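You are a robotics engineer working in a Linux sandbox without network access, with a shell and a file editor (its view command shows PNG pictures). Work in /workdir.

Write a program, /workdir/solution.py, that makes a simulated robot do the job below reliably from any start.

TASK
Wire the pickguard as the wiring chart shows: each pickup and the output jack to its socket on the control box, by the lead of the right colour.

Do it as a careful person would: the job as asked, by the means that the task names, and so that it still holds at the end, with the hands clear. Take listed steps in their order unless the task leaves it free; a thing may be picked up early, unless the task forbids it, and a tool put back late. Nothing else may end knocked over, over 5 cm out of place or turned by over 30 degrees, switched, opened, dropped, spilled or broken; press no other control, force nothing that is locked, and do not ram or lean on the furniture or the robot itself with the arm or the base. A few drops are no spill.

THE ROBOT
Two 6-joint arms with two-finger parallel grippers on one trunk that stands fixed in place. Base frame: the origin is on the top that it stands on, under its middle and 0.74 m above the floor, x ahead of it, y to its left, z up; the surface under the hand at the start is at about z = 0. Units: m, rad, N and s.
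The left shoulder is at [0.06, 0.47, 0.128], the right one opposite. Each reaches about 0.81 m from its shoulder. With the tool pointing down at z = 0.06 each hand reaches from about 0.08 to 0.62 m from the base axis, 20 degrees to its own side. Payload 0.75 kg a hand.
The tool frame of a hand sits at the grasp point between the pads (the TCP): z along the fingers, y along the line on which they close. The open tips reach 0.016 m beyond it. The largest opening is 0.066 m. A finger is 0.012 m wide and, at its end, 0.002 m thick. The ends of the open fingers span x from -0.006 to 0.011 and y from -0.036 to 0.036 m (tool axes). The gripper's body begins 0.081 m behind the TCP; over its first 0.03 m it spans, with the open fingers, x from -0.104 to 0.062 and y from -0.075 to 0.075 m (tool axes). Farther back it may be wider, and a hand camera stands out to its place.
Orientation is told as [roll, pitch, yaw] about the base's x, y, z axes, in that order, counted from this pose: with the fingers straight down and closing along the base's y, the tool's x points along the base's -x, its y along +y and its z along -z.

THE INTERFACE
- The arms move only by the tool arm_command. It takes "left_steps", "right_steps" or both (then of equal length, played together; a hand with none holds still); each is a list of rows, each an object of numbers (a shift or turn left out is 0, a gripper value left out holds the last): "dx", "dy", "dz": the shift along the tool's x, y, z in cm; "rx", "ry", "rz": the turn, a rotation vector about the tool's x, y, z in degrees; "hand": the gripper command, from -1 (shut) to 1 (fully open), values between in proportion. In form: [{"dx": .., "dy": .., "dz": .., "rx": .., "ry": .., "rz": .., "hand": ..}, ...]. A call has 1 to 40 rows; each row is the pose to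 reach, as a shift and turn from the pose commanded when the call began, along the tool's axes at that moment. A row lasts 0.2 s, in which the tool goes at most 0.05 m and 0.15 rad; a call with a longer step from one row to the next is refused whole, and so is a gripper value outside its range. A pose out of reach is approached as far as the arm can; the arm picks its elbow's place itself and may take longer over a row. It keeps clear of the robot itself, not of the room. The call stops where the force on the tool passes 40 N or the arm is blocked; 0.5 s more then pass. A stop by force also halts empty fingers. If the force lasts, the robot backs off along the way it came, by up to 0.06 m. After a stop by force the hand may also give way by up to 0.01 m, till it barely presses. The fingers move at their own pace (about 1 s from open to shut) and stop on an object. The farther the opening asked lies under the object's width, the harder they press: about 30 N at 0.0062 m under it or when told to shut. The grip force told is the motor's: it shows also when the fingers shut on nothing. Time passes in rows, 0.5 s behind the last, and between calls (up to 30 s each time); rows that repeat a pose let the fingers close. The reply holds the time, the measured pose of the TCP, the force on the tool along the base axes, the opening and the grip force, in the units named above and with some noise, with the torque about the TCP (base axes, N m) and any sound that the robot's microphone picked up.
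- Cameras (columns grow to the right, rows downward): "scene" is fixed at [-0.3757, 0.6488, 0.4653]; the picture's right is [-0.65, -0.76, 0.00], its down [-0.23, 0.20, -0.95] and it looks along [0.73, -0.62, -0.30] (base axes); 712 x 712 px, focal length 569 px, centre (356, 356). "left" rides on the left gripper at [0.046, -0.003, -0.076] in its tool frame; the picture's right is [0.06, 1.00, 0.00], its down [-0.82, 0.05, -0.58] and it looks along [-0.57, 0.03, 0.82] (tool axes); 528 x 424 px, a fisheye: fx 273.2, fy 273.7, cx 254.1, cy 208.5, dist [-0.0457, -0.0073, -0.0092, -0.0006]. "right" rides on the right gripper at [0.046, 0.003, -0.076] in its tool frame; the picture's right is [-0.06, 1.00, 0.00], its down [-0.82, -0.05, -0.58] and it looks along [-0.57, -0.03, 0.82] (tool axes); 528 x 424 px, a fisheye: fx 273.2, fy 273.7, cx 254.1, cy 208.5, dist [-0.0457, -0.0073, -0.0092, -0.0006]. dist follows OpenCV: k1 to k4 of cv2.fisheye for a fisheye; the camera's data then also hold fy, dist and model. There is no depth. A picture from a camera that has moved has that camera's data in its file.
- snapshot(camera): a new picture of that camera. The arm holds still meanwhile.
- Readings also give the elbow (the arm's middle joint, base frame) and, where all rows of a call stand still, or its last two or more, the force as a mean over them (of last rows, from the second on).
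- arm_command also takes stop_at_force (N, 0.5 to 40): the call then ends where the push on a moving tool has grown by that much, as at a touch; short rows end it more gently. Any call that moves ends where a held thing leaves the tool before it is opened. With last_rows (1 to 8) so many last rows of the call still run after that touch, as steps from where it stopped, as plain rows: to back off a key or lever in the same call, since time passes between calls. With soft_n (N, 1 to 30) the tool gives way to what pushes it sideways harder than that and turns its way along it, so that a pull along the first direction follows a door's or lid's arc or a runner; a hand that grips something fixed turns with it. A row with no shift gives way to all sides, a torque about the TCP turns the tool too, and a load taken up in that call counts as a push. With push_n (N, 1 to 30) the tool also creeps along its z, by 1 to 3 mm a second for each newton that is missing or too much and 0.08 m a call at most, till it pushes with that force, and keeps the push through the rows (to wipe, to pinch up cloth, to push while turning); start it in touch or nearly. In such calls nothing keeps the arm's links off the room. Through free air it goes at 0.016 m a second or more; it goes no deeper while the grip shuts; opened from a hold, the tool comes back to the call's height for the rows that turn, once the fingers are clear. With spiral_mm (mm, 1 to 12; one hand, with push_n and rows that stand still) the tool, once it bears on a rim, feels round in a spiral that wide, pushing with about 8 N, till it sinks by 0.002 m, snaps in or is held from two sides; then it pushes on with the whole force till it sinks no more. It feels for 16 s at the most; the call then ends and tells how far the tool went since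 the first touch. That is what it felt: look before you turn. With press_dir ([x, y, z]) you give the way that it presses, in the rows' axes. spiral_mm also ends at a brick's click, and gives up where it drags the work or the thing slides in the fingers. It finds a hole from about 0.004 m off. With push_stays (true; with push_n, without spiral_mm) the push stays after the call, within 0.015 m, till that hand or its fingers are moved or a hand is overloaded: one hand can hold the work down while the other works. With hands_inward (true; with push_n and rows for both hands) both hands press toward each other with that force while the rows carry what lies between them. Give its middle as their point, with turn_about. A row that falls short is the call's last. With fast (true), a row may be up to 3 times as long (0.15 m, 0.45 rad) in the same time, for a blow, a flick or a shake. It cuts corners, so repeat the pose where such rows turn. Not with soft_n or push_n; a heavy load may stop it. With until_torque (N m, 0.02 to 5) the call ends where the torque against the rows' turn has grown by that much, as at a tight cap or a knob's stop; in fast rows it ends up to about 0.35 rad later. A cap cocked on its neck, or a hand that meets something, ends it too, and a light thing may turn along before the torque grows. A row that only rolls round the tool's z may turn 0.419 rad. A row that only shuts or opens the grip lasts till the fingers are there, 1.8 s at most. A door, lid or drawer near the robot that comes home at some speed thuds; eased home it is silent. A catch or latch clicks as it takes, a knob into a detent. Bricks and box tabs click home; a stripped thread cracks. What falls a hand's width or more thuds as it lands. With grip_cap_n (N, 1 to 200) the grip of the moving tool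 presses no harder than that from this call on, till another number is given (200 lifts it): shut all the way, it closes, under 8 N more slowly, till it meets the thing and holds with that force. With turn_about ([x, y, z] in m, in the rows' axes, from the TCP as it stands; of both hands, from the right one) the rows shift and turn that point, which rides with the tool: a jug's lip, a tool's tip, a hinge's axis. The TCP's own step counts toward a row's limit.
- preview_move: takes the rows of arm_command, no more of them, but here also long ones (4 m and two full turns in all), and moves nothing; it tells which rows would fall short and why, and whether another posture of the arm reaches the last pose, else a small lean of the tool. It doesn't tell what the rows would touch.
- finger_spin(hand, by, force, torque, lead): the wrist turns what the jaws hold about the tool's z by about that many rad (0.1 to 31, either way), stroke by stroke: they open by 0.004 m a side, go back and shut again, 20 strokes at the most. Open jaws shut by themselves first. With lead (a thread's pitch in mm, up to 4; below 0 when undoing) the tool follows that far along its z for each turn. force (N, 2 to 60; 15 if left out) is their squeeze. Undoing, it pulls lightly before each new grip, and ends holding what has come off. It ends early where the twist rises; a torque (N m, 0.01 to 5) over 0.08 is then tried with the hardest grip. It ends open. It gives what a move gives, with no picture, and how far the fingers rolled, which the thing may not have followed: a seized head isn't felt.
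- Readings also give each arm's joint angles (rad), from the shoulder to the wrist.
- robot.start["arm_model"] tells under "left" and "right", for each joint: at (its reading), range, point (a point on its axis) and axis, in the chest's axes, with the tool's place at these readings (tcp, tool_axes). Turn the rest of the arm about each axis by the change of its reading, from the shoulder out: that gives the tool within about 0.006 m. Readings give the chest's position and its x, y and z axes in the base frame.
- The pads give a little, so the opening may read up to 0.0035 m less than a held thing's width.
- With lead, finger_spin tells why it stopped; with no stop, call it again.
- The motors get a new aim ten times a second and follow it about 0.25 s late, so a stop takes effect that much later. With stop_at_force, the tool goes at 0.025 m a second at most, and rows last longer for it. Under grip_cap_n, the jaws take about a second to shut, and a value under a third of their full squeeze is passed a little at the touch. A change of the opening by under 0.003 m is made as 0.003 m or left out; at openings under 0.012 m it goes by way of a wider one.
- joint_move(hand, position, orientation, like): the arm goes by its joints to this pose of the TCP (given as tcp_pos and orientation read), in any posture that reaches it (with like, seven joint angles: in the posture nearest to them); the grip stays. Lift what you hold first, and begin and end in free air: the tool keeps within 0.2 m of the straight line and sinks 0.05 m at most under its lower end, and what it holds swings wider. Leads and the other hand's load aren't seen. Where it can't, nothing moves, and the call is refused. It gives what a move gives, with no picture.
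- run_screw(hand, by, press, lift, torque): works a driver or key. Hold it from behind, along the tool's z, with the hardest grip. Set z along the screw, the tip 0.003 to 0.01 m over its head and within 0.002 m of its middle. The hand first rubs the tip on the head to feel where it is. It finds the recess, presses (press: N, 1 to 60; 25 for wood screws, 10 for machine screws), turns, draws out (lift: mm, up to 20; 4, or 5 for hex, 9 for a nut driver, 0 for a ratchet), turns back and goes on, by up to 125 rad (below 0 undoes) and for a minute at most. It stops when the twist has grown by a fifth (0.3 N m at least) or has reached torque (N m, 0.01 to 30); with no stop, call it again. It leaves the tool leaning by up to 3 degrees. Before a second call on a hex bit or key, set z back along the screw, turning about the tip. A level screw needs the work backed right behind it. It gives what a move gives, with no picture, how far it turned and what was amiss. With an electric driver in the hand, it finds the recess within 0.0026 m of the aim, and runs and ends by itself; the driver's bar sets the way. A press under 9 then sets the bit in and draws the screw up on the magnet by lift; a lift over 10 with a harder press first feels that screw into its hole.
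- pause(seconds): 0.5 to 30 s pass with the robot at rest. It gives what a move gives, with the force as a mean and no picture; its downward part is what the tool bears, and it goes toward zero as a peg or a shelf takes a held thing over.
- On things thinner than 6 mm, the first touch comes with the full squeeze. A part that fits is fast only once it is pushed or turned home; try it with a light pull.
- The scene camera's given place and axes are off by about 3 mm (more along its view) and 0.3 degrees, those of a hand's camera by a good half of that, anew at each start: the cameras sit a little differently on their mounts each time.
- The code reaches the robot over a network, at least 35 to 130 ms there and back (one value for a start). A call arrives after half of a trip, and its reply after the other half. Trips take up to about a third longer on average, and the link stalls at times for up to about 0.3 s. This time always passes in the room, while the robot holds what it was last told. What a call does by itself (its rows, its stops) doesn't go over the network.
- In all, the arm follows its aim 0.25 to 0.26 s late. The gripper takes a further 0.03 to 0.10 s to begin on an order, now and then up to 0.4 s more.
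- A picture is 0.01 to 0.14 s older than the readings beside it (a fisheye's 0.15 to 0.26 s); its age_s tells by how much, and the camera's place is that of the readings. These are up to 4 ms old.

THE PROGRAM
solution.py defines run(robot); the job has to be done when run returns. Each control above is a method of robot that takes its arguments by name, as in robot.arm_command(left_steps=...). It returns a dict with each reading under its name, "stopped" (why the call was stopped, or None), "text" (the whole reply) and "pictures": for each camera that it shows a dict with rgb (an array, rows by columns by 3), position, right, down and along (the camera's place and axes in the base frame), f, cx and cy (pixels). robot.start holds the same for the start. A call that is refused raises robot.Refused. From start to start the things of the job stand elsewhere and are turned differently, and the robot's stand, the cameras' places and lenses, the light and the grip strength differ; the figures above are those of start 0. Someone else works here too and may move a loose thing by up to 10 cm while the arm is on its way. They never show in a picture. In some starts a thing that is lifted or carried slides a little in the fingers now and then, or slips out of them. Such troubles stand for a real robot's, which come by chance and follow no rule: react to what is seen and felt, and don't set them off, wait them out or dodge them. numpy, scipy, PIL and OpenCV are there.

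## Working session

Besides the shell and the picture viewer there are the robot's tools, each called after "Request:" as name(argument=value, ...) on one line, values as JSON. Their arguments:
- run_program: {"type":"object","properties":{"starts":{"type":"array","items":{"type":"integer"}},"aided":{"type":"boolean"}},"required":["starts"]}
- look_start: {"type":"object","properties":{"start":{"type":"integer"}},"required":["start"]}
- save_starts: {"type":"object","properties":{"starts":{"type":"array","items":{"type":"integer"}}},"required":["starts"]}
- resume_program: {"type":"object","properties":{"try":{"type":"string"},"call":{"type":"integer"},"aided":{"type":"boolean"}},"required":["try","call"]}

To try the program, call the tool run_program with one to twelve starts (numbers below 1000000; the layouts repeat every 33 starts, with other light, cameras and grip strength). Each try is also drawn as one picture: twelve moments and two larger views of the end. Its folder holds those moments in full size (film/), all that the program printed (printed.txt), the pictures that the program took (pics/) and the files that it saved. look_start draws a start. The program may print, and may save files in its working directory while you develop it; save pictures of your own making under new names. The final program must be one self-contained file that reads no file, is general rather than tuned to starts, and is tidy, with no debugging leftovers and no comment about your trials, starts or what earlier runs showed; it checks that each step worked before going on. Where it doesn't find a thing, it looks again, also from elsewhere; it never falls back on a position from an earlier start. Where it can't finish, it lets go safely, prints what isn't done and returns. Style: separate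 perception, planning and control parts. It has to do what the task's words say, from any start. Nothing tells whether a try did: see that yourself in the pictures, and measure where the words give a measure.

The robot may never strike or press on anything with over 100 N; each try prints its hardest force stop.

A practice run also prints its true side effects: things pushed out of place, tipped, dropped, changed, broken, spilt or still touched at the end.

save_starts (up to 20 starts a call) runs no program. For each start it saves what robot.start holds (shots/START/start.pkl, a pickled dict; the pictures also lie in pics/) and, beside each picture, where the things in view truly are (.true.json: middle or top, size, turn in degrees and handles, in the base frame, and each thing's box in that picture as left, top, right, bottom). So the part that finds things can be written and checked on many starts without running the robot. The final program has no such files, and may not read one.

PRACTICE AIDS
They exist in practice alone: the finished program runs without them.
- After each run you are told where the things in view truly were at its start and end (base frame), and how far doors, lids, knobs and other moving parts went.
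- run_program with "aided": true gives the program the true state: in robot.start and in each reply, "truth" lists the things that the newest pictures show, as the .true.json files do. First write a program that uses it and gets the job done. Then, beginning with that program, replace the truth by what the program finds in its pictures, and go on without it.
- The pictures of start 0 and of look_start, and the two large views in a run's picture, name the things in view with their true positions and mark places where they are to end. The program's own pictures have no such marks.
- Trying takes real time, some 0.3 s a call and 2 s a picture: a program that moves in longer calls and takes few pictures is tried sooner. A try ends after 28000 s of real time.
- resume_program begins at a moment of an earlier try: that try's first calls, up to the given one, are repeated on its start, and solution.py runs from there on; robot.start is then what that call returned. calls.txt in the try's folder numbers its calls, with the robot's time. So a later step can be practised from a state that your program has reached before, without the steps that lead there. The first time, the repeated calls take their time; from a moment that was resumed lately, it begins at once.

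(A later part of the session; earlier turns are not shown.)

```bash
cd /workdir && ls && wc -l src/*.py && tail -30 runs/014_start0/trace.txt; tail -20 runs/014_start0/printed.txt
```

```text
ba.pkl
ba.py
ba2.pkl
ba2.py
build.py
chk.py
cont.py
dev.py
dv.py
exp1.py
exp2.py
exp3.py
exp4.py
exp5.py
explore_lib.py
fr.py
kfit.py
kin.py
kp.py
kp2.py
lay.py
lib.py
mont.py
mos.py
pics
runs
shots
solution.py
src
start0
sv0.pkl
sv3.pkl
sv5.pkl
t1.py
t2.py
t3.py
t4.py
t5.py
t6.py
t7.py
t8.py
v
   87 src/a_geom.py
  202 src/b_board.py
  213 src/b_plug.py
  131 src/b_view.py
  147 src/c_plan.py
  168 src/d_arm.py
  347 src/e_task.py
 1295 total
  File "solution.py", line 978, in use
    self.park(other)
    ~~~~~~~~~^^^^^^^
  File "solution.py", line 984, in park
    self.arms[side].go(*PARKED[side], opening=FULL_OPENING)
    ~~~~~~~~~~~~~~~~~~^^^^^^^^^^^^^^^^^^^^^^^^^^^^^^^^^^^^^
  File "solution.py", line 877, in go
    raise Unreachable
<run_path>.Unreachable

[111] Traceback (most recent call last):
  File "solution.py", line 1235, in wire
    taken = self.take(colour, failures)
  File "solution.py", line 1073, in take
    options, looked = grasp_options(self.hands, self.search(colour, failures >= 4)), []
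                                                ~~~~~~~~~~~^^^^^^^^^^^^^^^^^^^^^^^
  File "solution.py", line 1033, in search
    view = self.view_from(side, (*place, LOOKOUT_HEIGHT), (0, LOOKOUT_PITCH, yaw))
  File "solution.py", line 989, in view_from
    arm = self.use(side)
  File "solution.py", line 978, in use
    self.park(other)
    ~~~~~~~~~^^^^^^^
  File "solution.py", line 984, in park
    self.arms[side].go(*PARKED[side], opening=FULL_OPENING)
    ~~~~~~~~~~~~~~~~~~^^^^^^^^^^^^^^^^^^^^^^^^^^^^^^^^^^^^^
  File "solution.py", line 877, in go
    raise Unreachable
<run_path>.Unreachable

  File "solution.py", line 1292, in run
    undone = job.do()
  File "solution.py", line 1266, in do
    for socket in sockets if not self.secure(socket, colour)]
                                 ~~~~~~~~~~~^^^^^^^^^^^^^^^^
  File "solution.py", line 1211, in secure
    gap = self.gap_at(socket, colour)
  File "solution.py", line 1185, in gap_at
    view = self.view_from("right", position, (0, 0.1, self.board.pose[2]))
  File "solution.py", line 989, in view_from
    arm = self.use(side)
  File "solution.py", line 978, in use
    self.park(other)
    ~~~~~~~~~^^^^^^^
  File "solution.py", line 984, in park
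    self.arms[side].go(*PARKED[side], opening=FULL_OPENING)
    ~~~~~~~~~~~~~~~~~~^^^^^^^^^^^^^^^^^^^^^^^^^^^^^^^^^^^^^
  File "solution.py", line 877, in go
    raise Unreachable
<run_path>.Unreachable
```

```bash
cd /workdir && cat src/a_geom.py src/d_arm.py
```

```text
import itertools

import numpy as np
import cv2
from scipy import ndimage
from scipy.interpolate import CubicSpline
from scipy.spatial.transform import Rotation

# ============================================================================
# Geometry
# ============================================================================

TOOL_DOWN = np.diag([-1.0, 1.0, -1.0])
UP = np.array([0.0, 0.0, 1.0])
MOVING_JOINTS = [0, 1, 3, 4, 5, 6]


def turn(rotvec):
    """Rotation matrix of a rotation vector."""
    return cv2.Rodrigues(np.asarray(rotvec, float))[0]


def rotvec(matrix):
    return Rotation.from_matrix(matrix).as_rotvec()


def nearest_rotation(matrix):
    u, _, vt = np.linalg.svd(matrix)
    return u @ vt


def hand_axes(angles):
    """Axes of the hand frame for [roll, pitch, yaw]: with the fingers down, x is ahead, y left and z up."""
    return Rotation.from_euler("xyz", angles).as_matrix()


def tool_axes(angles):
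    return hand_axes(angles) @ TOOL_DOWN


def wrap(angle):
    return (angle + np.pi) % (2 * np.pi) - np.pi


def heading(yaw):
    return np.array([np.cos(yaw), np.sin(yaw), 0.0])


def unit(vector):
    return vector / (np.linalg.norm(vector, axis=-1, keepdims=True) + 1e-12)


class Chain:
    """Kinematics of one arm."""

    def __init__(self, start, side):
        model = start["arm_model"][side]
        chest = np.array(start["chest position"])
        self.rest = np.array(model["at"])[MOVING_JOINTS]
        self.limits = np.array(model["range"])[MOVING_JOINTS]
        self.points = np.array(model["point"])[MOVING_JOINTS] + chest
        self.axes = unit(np.array(model["axis"])[MOVING_JOINTS])
        self.tcp = np.array(model["tcp"]) + chest
        self.tool = nearest_rotation(np.array(model["tool_axes"]).T)

    def forward(self, q):
        """Tool position, tool axes and Jacobian at the joint angles q."""
        rot, shift = np.eye(3), np.zeros(3)
        axes, points = np.empty((6, 3)), np.empty((6, 3))
        for i in range(6):
            axes[i], points[i] = rot @ self.axes[i], rot @ self.points[i] + shift
            rot = rot @ turn(self.axes[i] * (q[i] - self.rest[i]))
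            shift = points[i] - rot @ self.points[i]
        position = rot @ self.tcp + shift
        return position, rot @ self.tool, np.vstack([np.cross(axes, position - points).T, axes.T])

    def inverse(self, position, axes, seed):
        """Joint angles near seed that give the pose, or None."""
        q = np.array(seed, float)
        for _ in range(40):
            here, rot, jac = self.forward(q)
            error = np.r_[position - here, rotvec(axes @ rot.T)]
            if np.abs(error).max() < 1e-5:
                return q
            step = np.linalg.solve(jac.T @ jac + 1e-6 * np.eye(6), jac.T @ error)
            q += step * min(1.0, 0.3 / np.abs(step).max())
        return None


# ============================================================================
# Control: one arm
# ============================================================================

FULL_OPENING = 0.066
DEAD_BAND = np.array([3.0, 0.0, 7.0, 3.0, 4.0, 3.0]) * 1e-3    # joint lag that friction holds, rad
SHOULDER_BAND = 0.032                                           # the same for the shoulder, per m of reach
STIFFNESS = np.array([78.0, 150.0, 125.0, 55.0, 58.0, 6.3])     # N m per rad of joint lag
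JOINT_TOLERANCE = np.array([0.7, 0.7, 0.9, 1.2, 1.2, 2.4]) * 1e-3
JOINT_MARGIN = 0.07


class Unreachable(Exception):
    """The arm can't get to a pose."""


class Arm:
    """One arm, moved in true poses: joint offsets and joint friction are made up for."""

    def __init__(self, robot, hand):
        self.robot, self.hand, self.side, self.chain = robot, hand, hand.side, hand.chain
        self.read(robot.start)
        self.aim = self.q.copy()

    def read(self, reply):
        self.reply = reply
        self.width = reply[self.side + "_gripper_width"]
        q = np.array(reply[self.side + "_joint angles"])[MOVING_JOINTS]
        position, _, jac = self.chain.forward(q)
        gain = jac[:3].T @ np.linalg.inv(jac[:3] @ jac[:3].T + 0.02 * np.eye(3))
        self.q = q + gain @ (reply[self.side + "_tcp_pos"] - position)

    def look(self):
        self.read(self.robot.pause(seconds=0.5))
        return View(self.hand, self.robot.snapshot(camera=self.side)["pictures"][self.side], self.q, self.width)

    @property
    def position(self):
        return self.chain.forward(self.q + self.hand.offset)[0]

    @property
    def angles(self):
        """True roll, pitch and yaw; the yaw counts whole turns of the wrist."""
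        angles = Rotation.from_matrix(self.chain.forward(self.q + self.hand.offset)[1] @ TOOL_DOWN).as_euler("xyz")
        wound = self.q[0] - self.q[5]
        angles[2] = wound + wrap(angles[2] - wound)
        return angles

    def joints_for(self, position, angles, seed):
        q = self.chain.inverse(position, tool_axes(angles), seed + self.hand.offset)
        if q is None:
            raise Unreachable
        q = q - self.hand.offset
        if np.any(q < self.chain.limits[:, 0] + JOINT_MARGIN) or np.any(q > self.chain.limits[:, 1] - JOINT_MARGIN):
            raise Unreachable
        return q

    def path(self, stations, step=0.035, swing=0.13):
        """Joint angles along straight lines through (position, angles) stations."""
        position, angles, q, path = self.position, self.angles, self.q, []
        for to_position, to_angles in stations:
            shift, rotation = np.subtract(to_position, position), np.subtract(to_angles, angles)
            count = int(np.ceil(max(np.linalg.norm(shift) / step, np.linalg.norm(rotation) / swing, 0.01)))
            for part in np.arange(1, count + 1) / count:
                q = self.joints_for(position + part * shift, angles + part * rotation, q)
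                path.append(q)
            position, angles = np.array(to_position, float), np.array(to_angles, float)
        return path

    def can_follow(self, stations):
        """Whether the stations are in reach and clear of the robot's own body."""
        try:
            path = self.path(stations, 0.05, 0.3)
        except Unreachable:
            return False
        path = path[::-1][::1 + len(path) // 40][::-1]
        return "fall short" not in self.robot.preview_move(**{self.side + "_steps": self.rows(path)})["text"]

    def route(self, position, angles, *then, height=TRAVEL_HEIGHT):
        """Stations that lead over the things on the bench to a pose, from which the stations then can follow; or None."""
        here, position, now = self.position, np.array(position, float), self.angles
        rise = [(np.r_[here[:2], height], now)] if here[2] < height - 0.01 else []
        over = [(np.r_[position[:2], height], angles)] if position[2] < height - 0.01 else []
        middle = (here + position) / 2
        open_air = self.chain.points[0] * [1, 1, 0] + 0.34 * heading(bearing(self.hand, middle)[0]) + UP * (height + 0.03)
        for detour in ([], [(open_air, now), (open_air, angles)]):
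            stations = rise + detour + over + [(position, angles)]
            if self.can_follow(stations + list(then)):
                return stations
        return None

    def go(self, position, angles, opening=None, tolerance=0.015, height=TRAVEL_HEIGHT):
        stations = self.route(position, angles, height=height)
        if stations is None:
            raise Unreachable
        self.move(*stations, opening=opening, tolerance=tolerance)

    def move(self, *stations, opening=None, step=0.035, tolerance=0.004):
        self.play(self.path(stations, step), opening)
        position, angles = stations[-1]
        for _ in range(4):
            if (np.linalg.norm(self.position - position) < tolerance
                    and np.linalg.norm(self.angles - angles) < 0.01 + 8 * tolerance):
                return
            if self.reply["stopped"] or np.linalg.norm(self.position - position) > 0.03:
                #D note('move fell short', self.position - position, self.reply['text'].split('\n')[-2:])
                raise Unreachable
            self.play([self.joints_for(position, angles, self.q)])

    def play(self, path, opening=None):
        """Follow a joint path in free air, with each joint's aim ahead by its dead band."""
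        q, lead, aims = self.q.copy(), self.aim - self.q, []
        for target in path:
            moves = np.abs(target - q) > JOINT_TOLERANCE
            lead = np.where(moves, np.sign(target - q) * self.band(target), lead)
            q = np.where(moves, target, q)
            aims.append(q + lead)
        before = path[-2] if len(path) > 1 else self.q
        self.send(aims, opening)
        # A joint that has just moved rests at the edge of its dead band, which tells where its aim is.
        band = self.band(self.q)
        lead = np.clip(self.aim - self.q, -band, band)
        self.aim = self.q + np.where((self.q - before) * np.sign(lead) > 0.002, np.sign(lead) * band, lead)

    def band(self, q):
        return DEAD_BAND + np.eye(6)[1] * SHOULDER_BAND * bearing(self.hand, self.chain.forward(q)[0])[1]

    def press(self, position, angles, lead, force, point):
        """Aim at a pose, and beyond it by the joint lag that makes the hand push with a force at a point."""
        q = self.joints_for(position, angles, self.q)
        jac = self.chain.forward(q + self.hand.offset)[2]
        self.send([q + lead + jac.T @ np.r_[force, np.cross(point - position, force)] / STIFFNESS])

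    def relax(self):
        self.send([self.q])

    def grip(self, opening):
        self.send([self.aim], opening)

    def rows(self, aims):
        position, axes, _ = self.chain.forward(self.aim)
        rows = []
        for aim in aims:
            to_position, to_axes, _ = self.chain.forward(aim)
            values = np.r_[axes.T @ (to_position - position) * 100, np.degrees(rotvec(axes.T @ to_axes))]
            rows.append(dict(zip(("dx", "dy", "dz", "rx", "ry", "rz"), map(float, values))))
        return rows

    def send(self, aims, opening=None):
        """Play joint aims as rows of arm_command, with more put between them where a step would be too long."""
        spaced = [self.aim]
        for aim in aims:
            last = spaced[-1]
            (a, a_axes, _), (b, b_axes, _) = self.chain.forward(last), self.chain.forward(aim)
            count = 1 + int(max(np.linalg.norm(b - a) / 0.046, np.linalg.norm(rotvec(a_axes.T @ b_axes)) / 0.143))
            spaced += [last + (aim - last) * k / count for k in range(1, count + 1)]
        for first in range(1, len(spaced), 18):
            rows = self.rows(spaced[first:first + 18])
            if opening is not None:
                rows = [dict(row, hand=float(np.clip(2 * opening / FULL_OPENING - 1, -1, 1))) for row in rows]
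            self.read(self.robot.arm_command(**{self.side + "_steps": rows}))
            self.aim = spaced[first + len(rows) - 1].copy()
            #D if self.reply['stopped'] or 'out of reach' in self.reply['text']: note('STOP', self.reply['text'].split('\n')[-1][:150])
            if self.reply["stopped"] or "out of reach" in self.reply["text"]:
                self.aim = self.q.copy()
                return
```

```bash
cd /workdir && cat src/e_task.py src/c_plan.py
```

```text
# ============================================================================
# Control: the job
# ============================================================================

HELD_WIDTH = (0.0075, 0.0105)       # what the gripper reads on a plug's body
PIN_LENGTH = PIN_TIP - BODY_HALF
HOME_GAP = 0.002
RELEASE_OPENING = 0.02


class Job:
    def __init__(self, robot):
        self.robot = robot
        self.hands = {side: Hand(robot.start, side) for side in ("right", "left")}
        self.arms = {side: Arm(robot, hand) for side, hand in self.hands.items()}
        self.survey = Survey(list(self.hands.values()), (*BOARD_SEARCH[0][:2], 0.0))
        self.board = self.survey.board
        self.filled = {}        # socket: colour of the plug in it
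        self.seen = {colour: [] for colour in COLOURS}
        self.parked = set()

    # ---- arms

    def use(self, side):
        """An arm, with the other one out of its way."""
        for other in self.arms:
            if other != side:
                self.park(other)
        self.parked.discard(side)
        return self.arms[side]

    def park(self, side):
        if side not in self.parked:
            self.arms[side].go(*PARKED[side], opening=FULL_OPENING)
            self.parked.add(side)

    def view_from(self, side, position, angles):
        """A view from a hand pose; None if the arm can't get there."""
        arm = self.use(side)
        try:
            arm.go(position, np.array(angles, float), opening=FULL_OPENING)
        except Unreachable:
            return None
        return arm.look()

    # ---- finding things

    def locate_board(self):
        """Find the board and learn the hands' errors from it."""
        for position in BOARD_SEARCH:
            view = self.view_from("right", position, (0, 0, 0))
            if view is not None and self.survey.add(view):
                break
        else:
            return False
        for side, poses in SURVEY_POSES.items():
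            for position, angles in poses:
                view = self.view_from(side, self.board.to_base(position), np.add(angles, UP * self.board.pose[2]))
                if view is not None:
                    self.survey.add(view)
            counts = self.survey.refine()
            #D note('survey', side, np.array(counts), self.board.pose * 1000, self.hands[side].errors * 1000)
        #D keep(self)
        for colour in COLOURS:
            self.seen[colour] = distinct([plug for view, _ in self.survey.views for plug in self.loose_plugs(view, colour)
                                          if plug.score > 0.75])
        return sum(count > 60 for count, (view, _) in zip(counts, self.survey.views) if view.hand.side == "right") >= 5

    def sighting(self, view, colour):
        return Sighting(view, colour, self.board, [plug_in_socket(self.board, socket) for socket in self.filled])

    def loose_plugs(self, view, colour):
        return [plug for plug in find_plugs(self.sighting(view, colour), self.board)
                if 0.05 < plug.centre[0] < 0.65 and -0.65 < plug.centre[1] < 0.36]

    def search(self, colour, thorough):
        """The loose plugs of a lead, looked for first where they were seen last."""
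        wanted = sum(socket not in self.filled for socket in WIRING[colour])
        hint = self.seen[colour][0].centre if self.seen[colour] else self.board.socket(WIRING[colour][0]) - [0.15, 0, 0]
        plugs = []
        for side, place, yaw in sorted(LOOKOUTS, key=lambda at: np.linalg.norm(
                at[1] - 0.04 * heading(at[2])[:2] - hint[:2]) + 0.08 * (at[2] != 0)):
            view = self.view_from(side, (*place, LOOKOUT_HEIGHT), (0, LOOKOUT_PITCH, yaw))
            if view is not None:
                plugs = distinct(plugs + self.loose_plugs(view, colour))
            if sum(plug.score > 0.75 for plug in plugs) >= wanted and not thorough:
                break
        self.seen[colour] = plugs[:wanted + 2]
        #D note('search', colour, [show(p) for p in plugs])
        return self.seen[colour]

    def inspect(self, grasp, colour):
        """Look at the plug closely from the sides and from above, and put the grasp on it; gives the last sighting."""
        sightings = []
        for sideways in (0.045, -0.045, 0.0):
            axes = hand_axes(grasp.angles * [1, 0, 1] + [0, grasp.lean, 0])
            for part in (1.0, 0.5):
                position = grasp.plug.centre + axes @ [0.02, part * sideways, 0.085]
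                view = self.view_from(grasp.side, position, (0, grasp.lean, grasp.angles[2]))
                if view is not None:
                    sightings.append(self.sighting(view, colour))
                    break
        if not sightings:
            return None
        starts = [plug for plug in find_plugs(sightings[-1], self.board)
                  if np.linalg.norm(plug.centre - grasp.plug.centre) < 0.025]
        plug = max((fit_plug(sightings, start) for start in starts[:2] + [grasp.plug]), key=lambda plug: plug.score)
        #D note('inspect', len(sightings), show(plug), truth(colour, plug))
        if plug.score < 0.6 or abs(wrap(plug.yaw - grasp.plug.yaw)) > 0.6:
            return None
        grasp.plug = plug
        return sightings[-1]

    # ---- taking and laying down

    def approach(self, grasp):
        """The way to a grasp; None if there is none."""
        above = grasp.position + 0.05 * hand_axes(grasp.angles)[:, 2]
        return self.use(grasp.side).route(above, grasp.angles, (grasp.position - 0.003 * UP, grasp.angles))

    def take(self, colour, failures):
        """Pick up a loose plug of a lead; gives the grasp and the plug in the hand frame, or None."""
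        options, looked = grasp_options(self.hands, self.search(colour, failures >= 4)), []
        for tolerated in (0.03, 0.5):
            for grasp in options:
                if any(plug is grasp.plug for plug in looked) or self.approach(grasp) is None:
                    continue
                looked.append(grasp.plug)
                sighting = self.inspect(grasp, colour)
                if sighting is None:
                    continue
                blocked = fit_fingers(grasp, sighting, self.board)
                #D note('grasp', grasp.side, grasp.backwards, grasp.lean, grasp.angles, grasp.along, grasp.opening, 'blocked', blocked)
                if blocked < tolerated or (blocked < 0.5 and len(self.seen[colour]) == 1):
                    held = self.pick(grasp)
                    return None if held is None else (grasp, held)
                looked.append(grasp.plug)
            looked = []
        return None

    def pick(self, grasp):
        """Carry out a grasp and lift the plug; gives the plug in the hand frame, or None."""
        arm, angles, position, stations = self.arms[grasp.side], grasp.angles, grasp.position, self.approach(grasp)
        if stations is None:
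            return None
        up = hand_axes(angles)[:, 2]
        arm.move(*stations, opening=grasp.opening)
        arm.move((position + 0.022 * up, angles), tolerance=0.003)
        for height in (0.016, 0.011, 0.005, -0.0005):
            arm.play([arm.joints_for(position + height * up, angles, arm.q)])
        if (arm.position - position) @ up > 0.001:
            arm.play([arm.joints_for(position, angles, arm.q)])
        #D note('down', (arm.position - position) @ hand_axes(angles) * 1000, (arm.angles - angles) * 1000)
        held = None
        if (arm.position - position) @ up < 0.0045:
            arm.grip(0.0)
            centre = (grasp.plug.centre - arm.position) @ hand_axes(arm.angles)
            held = Plug(centre * [1, 0, 1], 0.0, grasp.plug.pitch - arm.angles[1])
            #D note('shut', arm.width, show(held))
        if held is None or not HELD_WIDTH[0] < arm.width < HELD_WIDTH[1] + 0.003:
            held = None
            arm.grip(grasp.opening)
        arm.move((position + 0.05 * up, angles), tolerance=0.01)
        return held if arm.width > HELD_WIDTH[0] else None

    def lay_down(self, grasp, colour):
        """Lay the held plug where it can be taken for its socket."""
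        arm = self.arms[grasp.side]
        others = [plug for other in COLOURS for plug in self.seen[other]
                  if np.linalg.norm(plug.centre - grasp.plug.centre) > 0.02]
        places = resting_places(self.hands, self.board, grasp, colour, colour in self.filled.values(), others)
        for position, angles in places[:60]:
            stations = arm.route(position, angles, height=0.075)
            if stations is not None:
                arm.move(*stations, tolerance=0.003)
                #D note('laid', arm.position * 1000, arm.angles, arm.width)
                self.seen[colour] = [Plug(position, angles[2], 0.0)]
                break
        self.let_go(arm)

    def let_go(self, arm):
        """Open the fingers a little and draw them back."""
        arm.grip(RELEASE_OPENING)
        arm.move((arm.position + 0.05 * hand_axes(arm.angles)[:, 2], arm.angles), tolerance=0.01)

    # ---- plugging in

    def plug_in(self, held, colour, socket):
        """Bring the held plug's pin into the socket and push it home; gives whether the plug is in the socket."""
        arm = self.arms["right"]
        line = Line(self.board, socket, held)
        arm.go(*line.pose(-0.03, (0, 0.02)), height=0.085)
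        #D arm.look()
        for offset in ((0, 0), (0, 0.0015), (0, -0.0015), (0.0015, 0), (-0.0015, 0), (0, 0.003), (0, -0.003)):
            if arm.width < HELD_WIDTH[0]:
                return False
            arm.move(line.pose(-0.026, offset), tolerance=0.003)
            #D arm.look()
            for depth in (-0.015, -0.008, -0.003):
                arm.play(arm.path([line.pose(depth, offset)], 0.004))
            #D note('glide', line.error(arm) * 1000)
            lead = arm.aim - arm.q
            if self.push(arm, line, offset, lead, 0.0, 6.0, 0.005):
                self.push(arm, line, line.error(arm)[1:], lead, 4.5, 13.5, PIN_LENGTH + 0.003)
                arm.relax()
                #D arm.look()
                self.let_go(arm)
                return True
            #D arm.look()
            arm.relax()
            arm.move((arm.position - 0.012 * line.axis, arm.angles), step=0.004, tolerance=0.01)
        return False

    def push(self, arm, line, offset, lead, force, most, deepest):
        """Push along a line, harder each time it sticks, till the plug clicks or is that deep; gives whether it did."""
        for _ in range(40):
            depth = line.error(arm)[0]
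            position, angles = line.pose(depth + 0.002, offset)
            arm.press(position, angles, lead, force * line.axis, line.hole)
            #D note('  push', force, line.error(arm) * 1000, arm.reply['right_force'], arm.width, arm.reply.get('heard', ''))
            if line.error(arm)[0] > deepest or "snap" in str(arm.reply.get("heard", "")):
                return True
            if arm.reply["stopped"] or arm.width < 0.002:
                return False
            if line.error(arm)[0] - depth < 0.0007:
                if force >= most:
                    return False
                force += 1.5
        return False

    def gap_at(self, socket, colour):
        """Look down on a socket: how far its plug is from home, or None if it has none."""
        for ahead in (0.03, 0.015):
            position = self.board.to_base([ahead, SOCKETS[socket], 0.10])
            view = self.view_from("right", position, (0, 0.1, self.board.pose[2]))
            gap = None if view is None else measure_gap(view, colour, self.board, socket)
            if gap is not None:
                return gap
        return None

    def push_home(self, socket, gap):
        """Take a plug that hangs in its socket by its boot, and push on its shoulder."""
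        arm = self.use("right")
        line = Line(self.board, socket, Plug((0.017, 0, -GRIP_DEPTH), 0.0, 0.0))
        depth = PIN_LENGTH - gap
        arm.go(*line.pose(depth - 0.006, (0, 0.03)), opening=RELEASE_OPENING, height=0.085)
        arm.move(line.pose(depth - 0.006), tolerance=0.002)
        for back in (0.003, 0.0):
            arm.play([arm.joints_for(*line.pose(depth - back), arm.q)])
        lead = arm.aim - arm.q
        arm.grip(0.0)
        #D note('boot', arm.width, line.error(arm) * 1000)
        #D arm.look()
        self.push(arm, line, (0, 0), lead, 3.0, 18.0, PIN_LENGTH + 0.008)
        arm.relax()
        #D arm.look()
        self.let_go(arm)

    def secure(self, socket, colour):
        """See that a socket's plug is home, and push it there if it isn't; gives whether it is."""
        gap = self.gap_at(socket, colour)
        #D if FORCE_BOOT and gap is not None: self.push_home(socket, gap); gap = self.gap_at(socket, colour)
        for _ in range(3):
            if gap is None or gap < HOME_GAP:
                break
            self.push_home(socket, gap)
            gap = self.gap_at(socket, colour)
        if gap is None:
            self.filled.pop(socket, None)
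        else:
            self.filled[socket] = colour
        return gap is not None and gap < HOME_GAP

    # ---- the whole

    def wire(self, colour):
        """Plug in both ends of a lead."""
        failures = 0
        while failures < 8:
            empty = [socket for socket in WIRING[colour] if socket not in self.filled]
            if not empty:
                return
            failures += 1
            try:
                taken = self.take(colour, failures)
                if taken is None:
                    continue
                grasp, held = taken
                if grasp.ready_to_insert and self.plug_in(held, colour, empty[0]):
                    self.secure(empty[0], colour)
                    self.seen[colour] = []
                    failures *= empty[0] not in self.filled
                else:
                    self.lay_down(grasp, colour)
            except (Unreachable, self.robot.Refused):
                #D import traceback; note(traceback.format_exc())
                self.recover()

    def recover(self):
        """Leave whatever the hands hold and lift them clear."""
        for side, arm in self.arms.items():
            if side not in self.parked:
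                try:
                    self.let_go(arm)
                except (Unreachable, self.robot.Refused):
                    pass

    def do(self):
        """Do the job; gives what is left undone."""
        if not self.locate_board():
            return ["the pickguard was not found"]
        for _ in range(3):
            for colour in WIRING:
                self.wire(colour)
            undone = [f"the {colour} plug is not home in {socket}" for colour, sockets in WIRING.items()
                      for socket in sockets if not self.secure(socket, colour)]
            if not undone:
                break
        return undone


class Line:
    """The line along which a held plug goes into a socket."""

    def __init__(self, board, socket, held):
        self.hole, self.axes, self.axis = board.socket(socket), board.axes, board.axes[:, 0]
        self.tip = held.at(PIN_TIP)
        self.angles = np.array([0.0, -held.pitch, board.pose[2] - held.yaw])

    def pose(self, depth, offset=(0, 0)):
        """The hand's pose with the pin's tip that deep, and that far left of and above the line."""
        return self.hole + self.axes @ np.r_[depth, offset] - hand_axes(self.angles) @ self.tip, self.angles

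    def error(self, arm):
        """How deep the pin's tip is, and how far left of and above the line."""
        return (arm.position + hand_axes(arm.angles) @ self.tip - self.hole) @ self.axes


def run(robot):
    #D robot = spy(robot)
    job = Job(robot)
    undone = job.do()
    for side in job.arms:
        job.park(side)
    print("Not done: " + "; ".join(undone) if undone else "All four leads are plugged in as the chart shows.")


# ============================================================================
# Planning
# ============================================================================

# The wiring chart: each lead's colour and its two sockets, in the order in which they are plugged.
WIRING = {"blue": ("B", "BRIDGE"), "yellow": ("M", "MIDDLE"), "red": ("JACK", "OUT"), "white": ("N", "NECK")}
CORD_REACH = {"blue": 0.17, "yellow": 0.19, "red": 0.15, "white": 0.26}     # from a socket, with slack to spare

GRIP_DEPTH = 0.011      # from the TCP down to the axis of a plug that is held with the finger tips on the table
SHOULDER_REACH = 0.565
TRAVEL_HEIGHT = 0.10
PARKED = {"right": ((0.28, -0.45, 0.22), (0, 0, 0)), "left": ((0.28, 0.40, 0.22), (0, 0, 0))}

# Hand poses from which the bench is searched for the board, and for leads.
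BOARD_SEARCH = [(0.36, -0.19, 0.20), (0.30, -0.22, 0.24), (0.38, -0.28, 0.22), (0.33, -0.12, 0.22)]
LOOKOUTS = ([("right", place, 0.0) for place in
             [(0.25, -0.45), (0.39, -0.47), (0.20, -0.28), (0.31, -0.28), (0.18, -0.10), (0.30, -0.10), (0.24, 0.03)]]
            + [("left", place, 0.0) for place in [(0.19, 0.14), (0.30, 0.14), (0.41, 0.15), (0.50, 0.22)]]
            + [("right", place, 1.5) for place in [(0.25, -0.38), (0.25, -0.20), (0.25, -0.03), (0.37, -0.35)]]
            + [("right", place, -1.2) for place in [(0.20, -0.32), (0.36, -0.20), (0.33, -0.05), (0.48, -0.46)]])
LOOKOUT_HEIGHT, LOOKOUT_PITCH = 0.16, 0.3

# Hand poses in the board frame, varied enough to tell the joints' offsets from the camera's.
SURVEY_POSES = {
    "right": [((-0.03, -0.17, 0.11), (0, 0.15, 0)), ((-0.06, -0.20, 0.09), (0, -0.3, 0.3)),
              ((-0.05, -0.05, 0.10), (0, -0.2, 0)), ((-0.14, 0.0, 0.11), (0, -0.1, 0.2)),
              ((-0.04, 0.11, 0.10), (0, 0.1, 0)), ((0.0, 0.08, 0.14), (0, 0, -1.2)),
              ((-0.02, 0.0, 0.16), (0.35, 0.3, 0)), ((0.02, -0.08, 0.14), (0, 0, 1.3)),
              ((-0.05, -0.10, 0.13), (0, 0.45, 0.6)), ((0.0, 0.0, 0.17), (0, 0.1, 2.6))],
    "left": [((-0.05, 0.22, 0.14), (0, -0.1, -0.8)), ((-0.06, 0.19, 0.11), (0, -0.25, 0)),
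             ((-0.16, 0.20, 0.11), (0, -0.2, -0.4)), ((-0.08, 0.21, 0.11), (-0.35, 0.2, 0.2)),
             ((0.0, 0.25, 0.12), (0, -0.1, -1.57)), ((0.04, 0.25, 0.15), (0.2, 0, -2.3)),
             ((-0.14, 0.30, 0.13), (0, -0.45, -0.9))]}


class Grasp:
    """A way to take a plug: by which arm, which way round, and with what lean of the hand."""

    def __init__(self, side, plug, yaw, backwards, lean, cost):
        self.side, self.plug, self.backwards, self.lean, self.cost = side, plug, backwards, lean, cost
        self.yaw, self.along, self.opening = yaw, 0.0, 0.022
        self.outward = 0

    @property
    def ready_to_insert(self):
        return self.side == "right" and not self.backwards and self.lean == 0

    @property
    def angles(self):
        yaw = self.yaw + wrap(self.plug.yaw + np.pi * self.backwards - self.yaw)
        return np.array([0.0, np.clip(self.plug.pitch, -0.6, 0.6) * (-1) ** self.backwards + self.lean, yaw])

    @property
    def position(self):
        return self.plug.at(self.along) + hand_axes(self.angles)[:, 2] * (GRIP_DEPTH + 0.006 * abs(self.lean))

    def finger_points(self):
        """Points on the two open fingers, from their tips upward."""
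        section = [(0.0, 0.0), (0.004, 0.0), (0.007, 0.010), (0.013, 0.026), (0.024, 0.05)]
        local = [(x, side * (self.opening / 2 + out), up - 0.016)
                 for x in (-0.010, -0.004, 0.003) for side in (-1, 1) for out, up in section]
        return self.position + np.array(local) @ hand_axes(self.angles).T

    def swept_points(self):
        """Points on the ground that the finger tips pass as they shut."""
        local = [(x, side * y, -0.014) for x in np.arange(-0.011, 0.005, 0.0015)
                 for side in (-1, 1) for y in np.arange(0.0075, self.opening / 2 + 0.005, 0.0015)]
        return self.position + np.array(local) @ hand_axes(self.angles).T

    def intrusion(self, board):
        """How deep the fingers would be in the board."""
        points = self.finger_points()
        ground = ground_height(board, points)
        return np.max((ground - points[:, 2]) * (ground > 0))


def bearing(hand, position):
    """Direction and distance of a place from a hand's shoulder."""
    x, y = position[:2] - hand.chain.points[0, :2]
    return np.arctan2(y, x), np.hypot(x, y)


def wrist_yaws(hand, position, yaw):
    """The yaw with as many whole turns as the wrist allows at a place."""
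    direction = bearing(hand, position)[0]
    return [y for y in wrap(yaw) + np.array([0, -2, 2]) * np.pi if abs(y - direction) < 2.8]


def outward_turn(plug, others):
    """The sense in which a plug turns away from the other plug of its lead, where that lies beside it; else 0."""
    for other in others:
        offset = other.centre - plug.centre
        if other is not plug and np.linalg.norm(offset) < 0.08 and plug.axis @ other.axis > 0.5:
            return -np.sign(np.cross(plug.axis, offset)[2])
    return 0


def grasp_options(hands, plugs):
    """All ways to take one of the plugs, the most direct first."""
    options = []
    for plug, (side, hand), backwards in itertools.product(plugs, hands.items(), (False, True)):
        distance = bearing(hand, plug.centre)[1]
        if distance > SHOULDER_REACH + 0.015:
            continue
        for yaw, lean in itertools.product(wrist_yaws(hand, plug.centre, plug.yaw + np.pi * backwards), (0, 0.4, -0.4)):
            grasp = Grasp(side, plug, yaw, backwards, lean, 0.0)
            grasp.outward = outward_turn(plug, plugs)
            grasp.cost = (3 * (not grasp.ready_to_insert) + 2 * abs(lean) + 0.2 * backwards + 4 * (plug.score < 0.7)
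                          + 5 * max(0.22 - distance, distance - 0.5, 0) - plug.score + (side == "left") * plug.centre[1])
            if grasp.ready_to_insert and grasp.outward * yaw > 0:
                grasp.cost += 0.3 * abs(yaw)
            options.append(grasp)
    return sorted(options, key=lambda grasp: grasp.cost)


def fit_fingers(grasp, sighting, board):
    """Set the grasp's place along the plug and its opening to keep clear of cords; gives the share left in the way."""
    best = (np.inf,)
    for grasp.along, grasp.opening in itertools.product((0.0, 0.002, -0.002, 0.004), (0.022, 0.017)):
        blocked = sighting.clutter(grasp.swept_points()) + (grasp.intrusion(board) > 0.003)
        best = min(best, (blocked + 2 * abs(grasp.along) + 2 * (0.022 - grasp.opening), blocked, grasp.along, grasp.opening))
    _, blocked, grasp.along, grasp.opening = best
    return blocked


def resting_places(hands, board, grasp, colour, tethered, others):
    """Hand poses that lay the held plug where the right hand can take it for its socket, the best first."""
    hand, socket = hands[grasp.side], board.socket(WIRING[colour][0])
    places = []
    for x, y in itertools.product(np.arange(-0.21, -0.11, 0.03), np.arange(-0.30, 0.26, 0.03)):
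        centre = board.to_base([x, y, PLUG_RADIUS + 0.002])
        distance = bearing(hands["right"], centre)[1]
        if not 0.21 < distance < 0.52 or bearing(hand, centre)[1] > 0.55:
            continue
        cost = (3 * np.linalg.norm(centre - grasp.plug.centre) + 2 * np.linalg.norm(centre - socket) + 3 * abs(x + 0.16)
                + sum(np.linalg.norm(centre - other.centre) < 0.045 for other in others)
                + 50 * tethered * max(np.linalg.norm(centre - socket) - CORD_REACH[colour], 0))
        for pin in np.radians([0, -30, 30, -60, 60, 90]):
            for yaw in wrist_yaws(hand, centre, pin + np.pi * grasp.backwards):
                swing = yaw - grasp.angles[2]
                angles = np.array([0.0, grasp.lean, yaw])
                position = centre + hand_axes(angles)[:, 2] * (GRIP_DEPTH + 0.006 * abs(grasp.lean))
                places.append((cost + 0.1 * abs(pin) + abs(swing) * (0.15 + 0.3 * (swing * grasp.outward < 0)),
                               position, angles))
    return [place[1:] for place in sorted(places, key=lambda place: place[0])]
```

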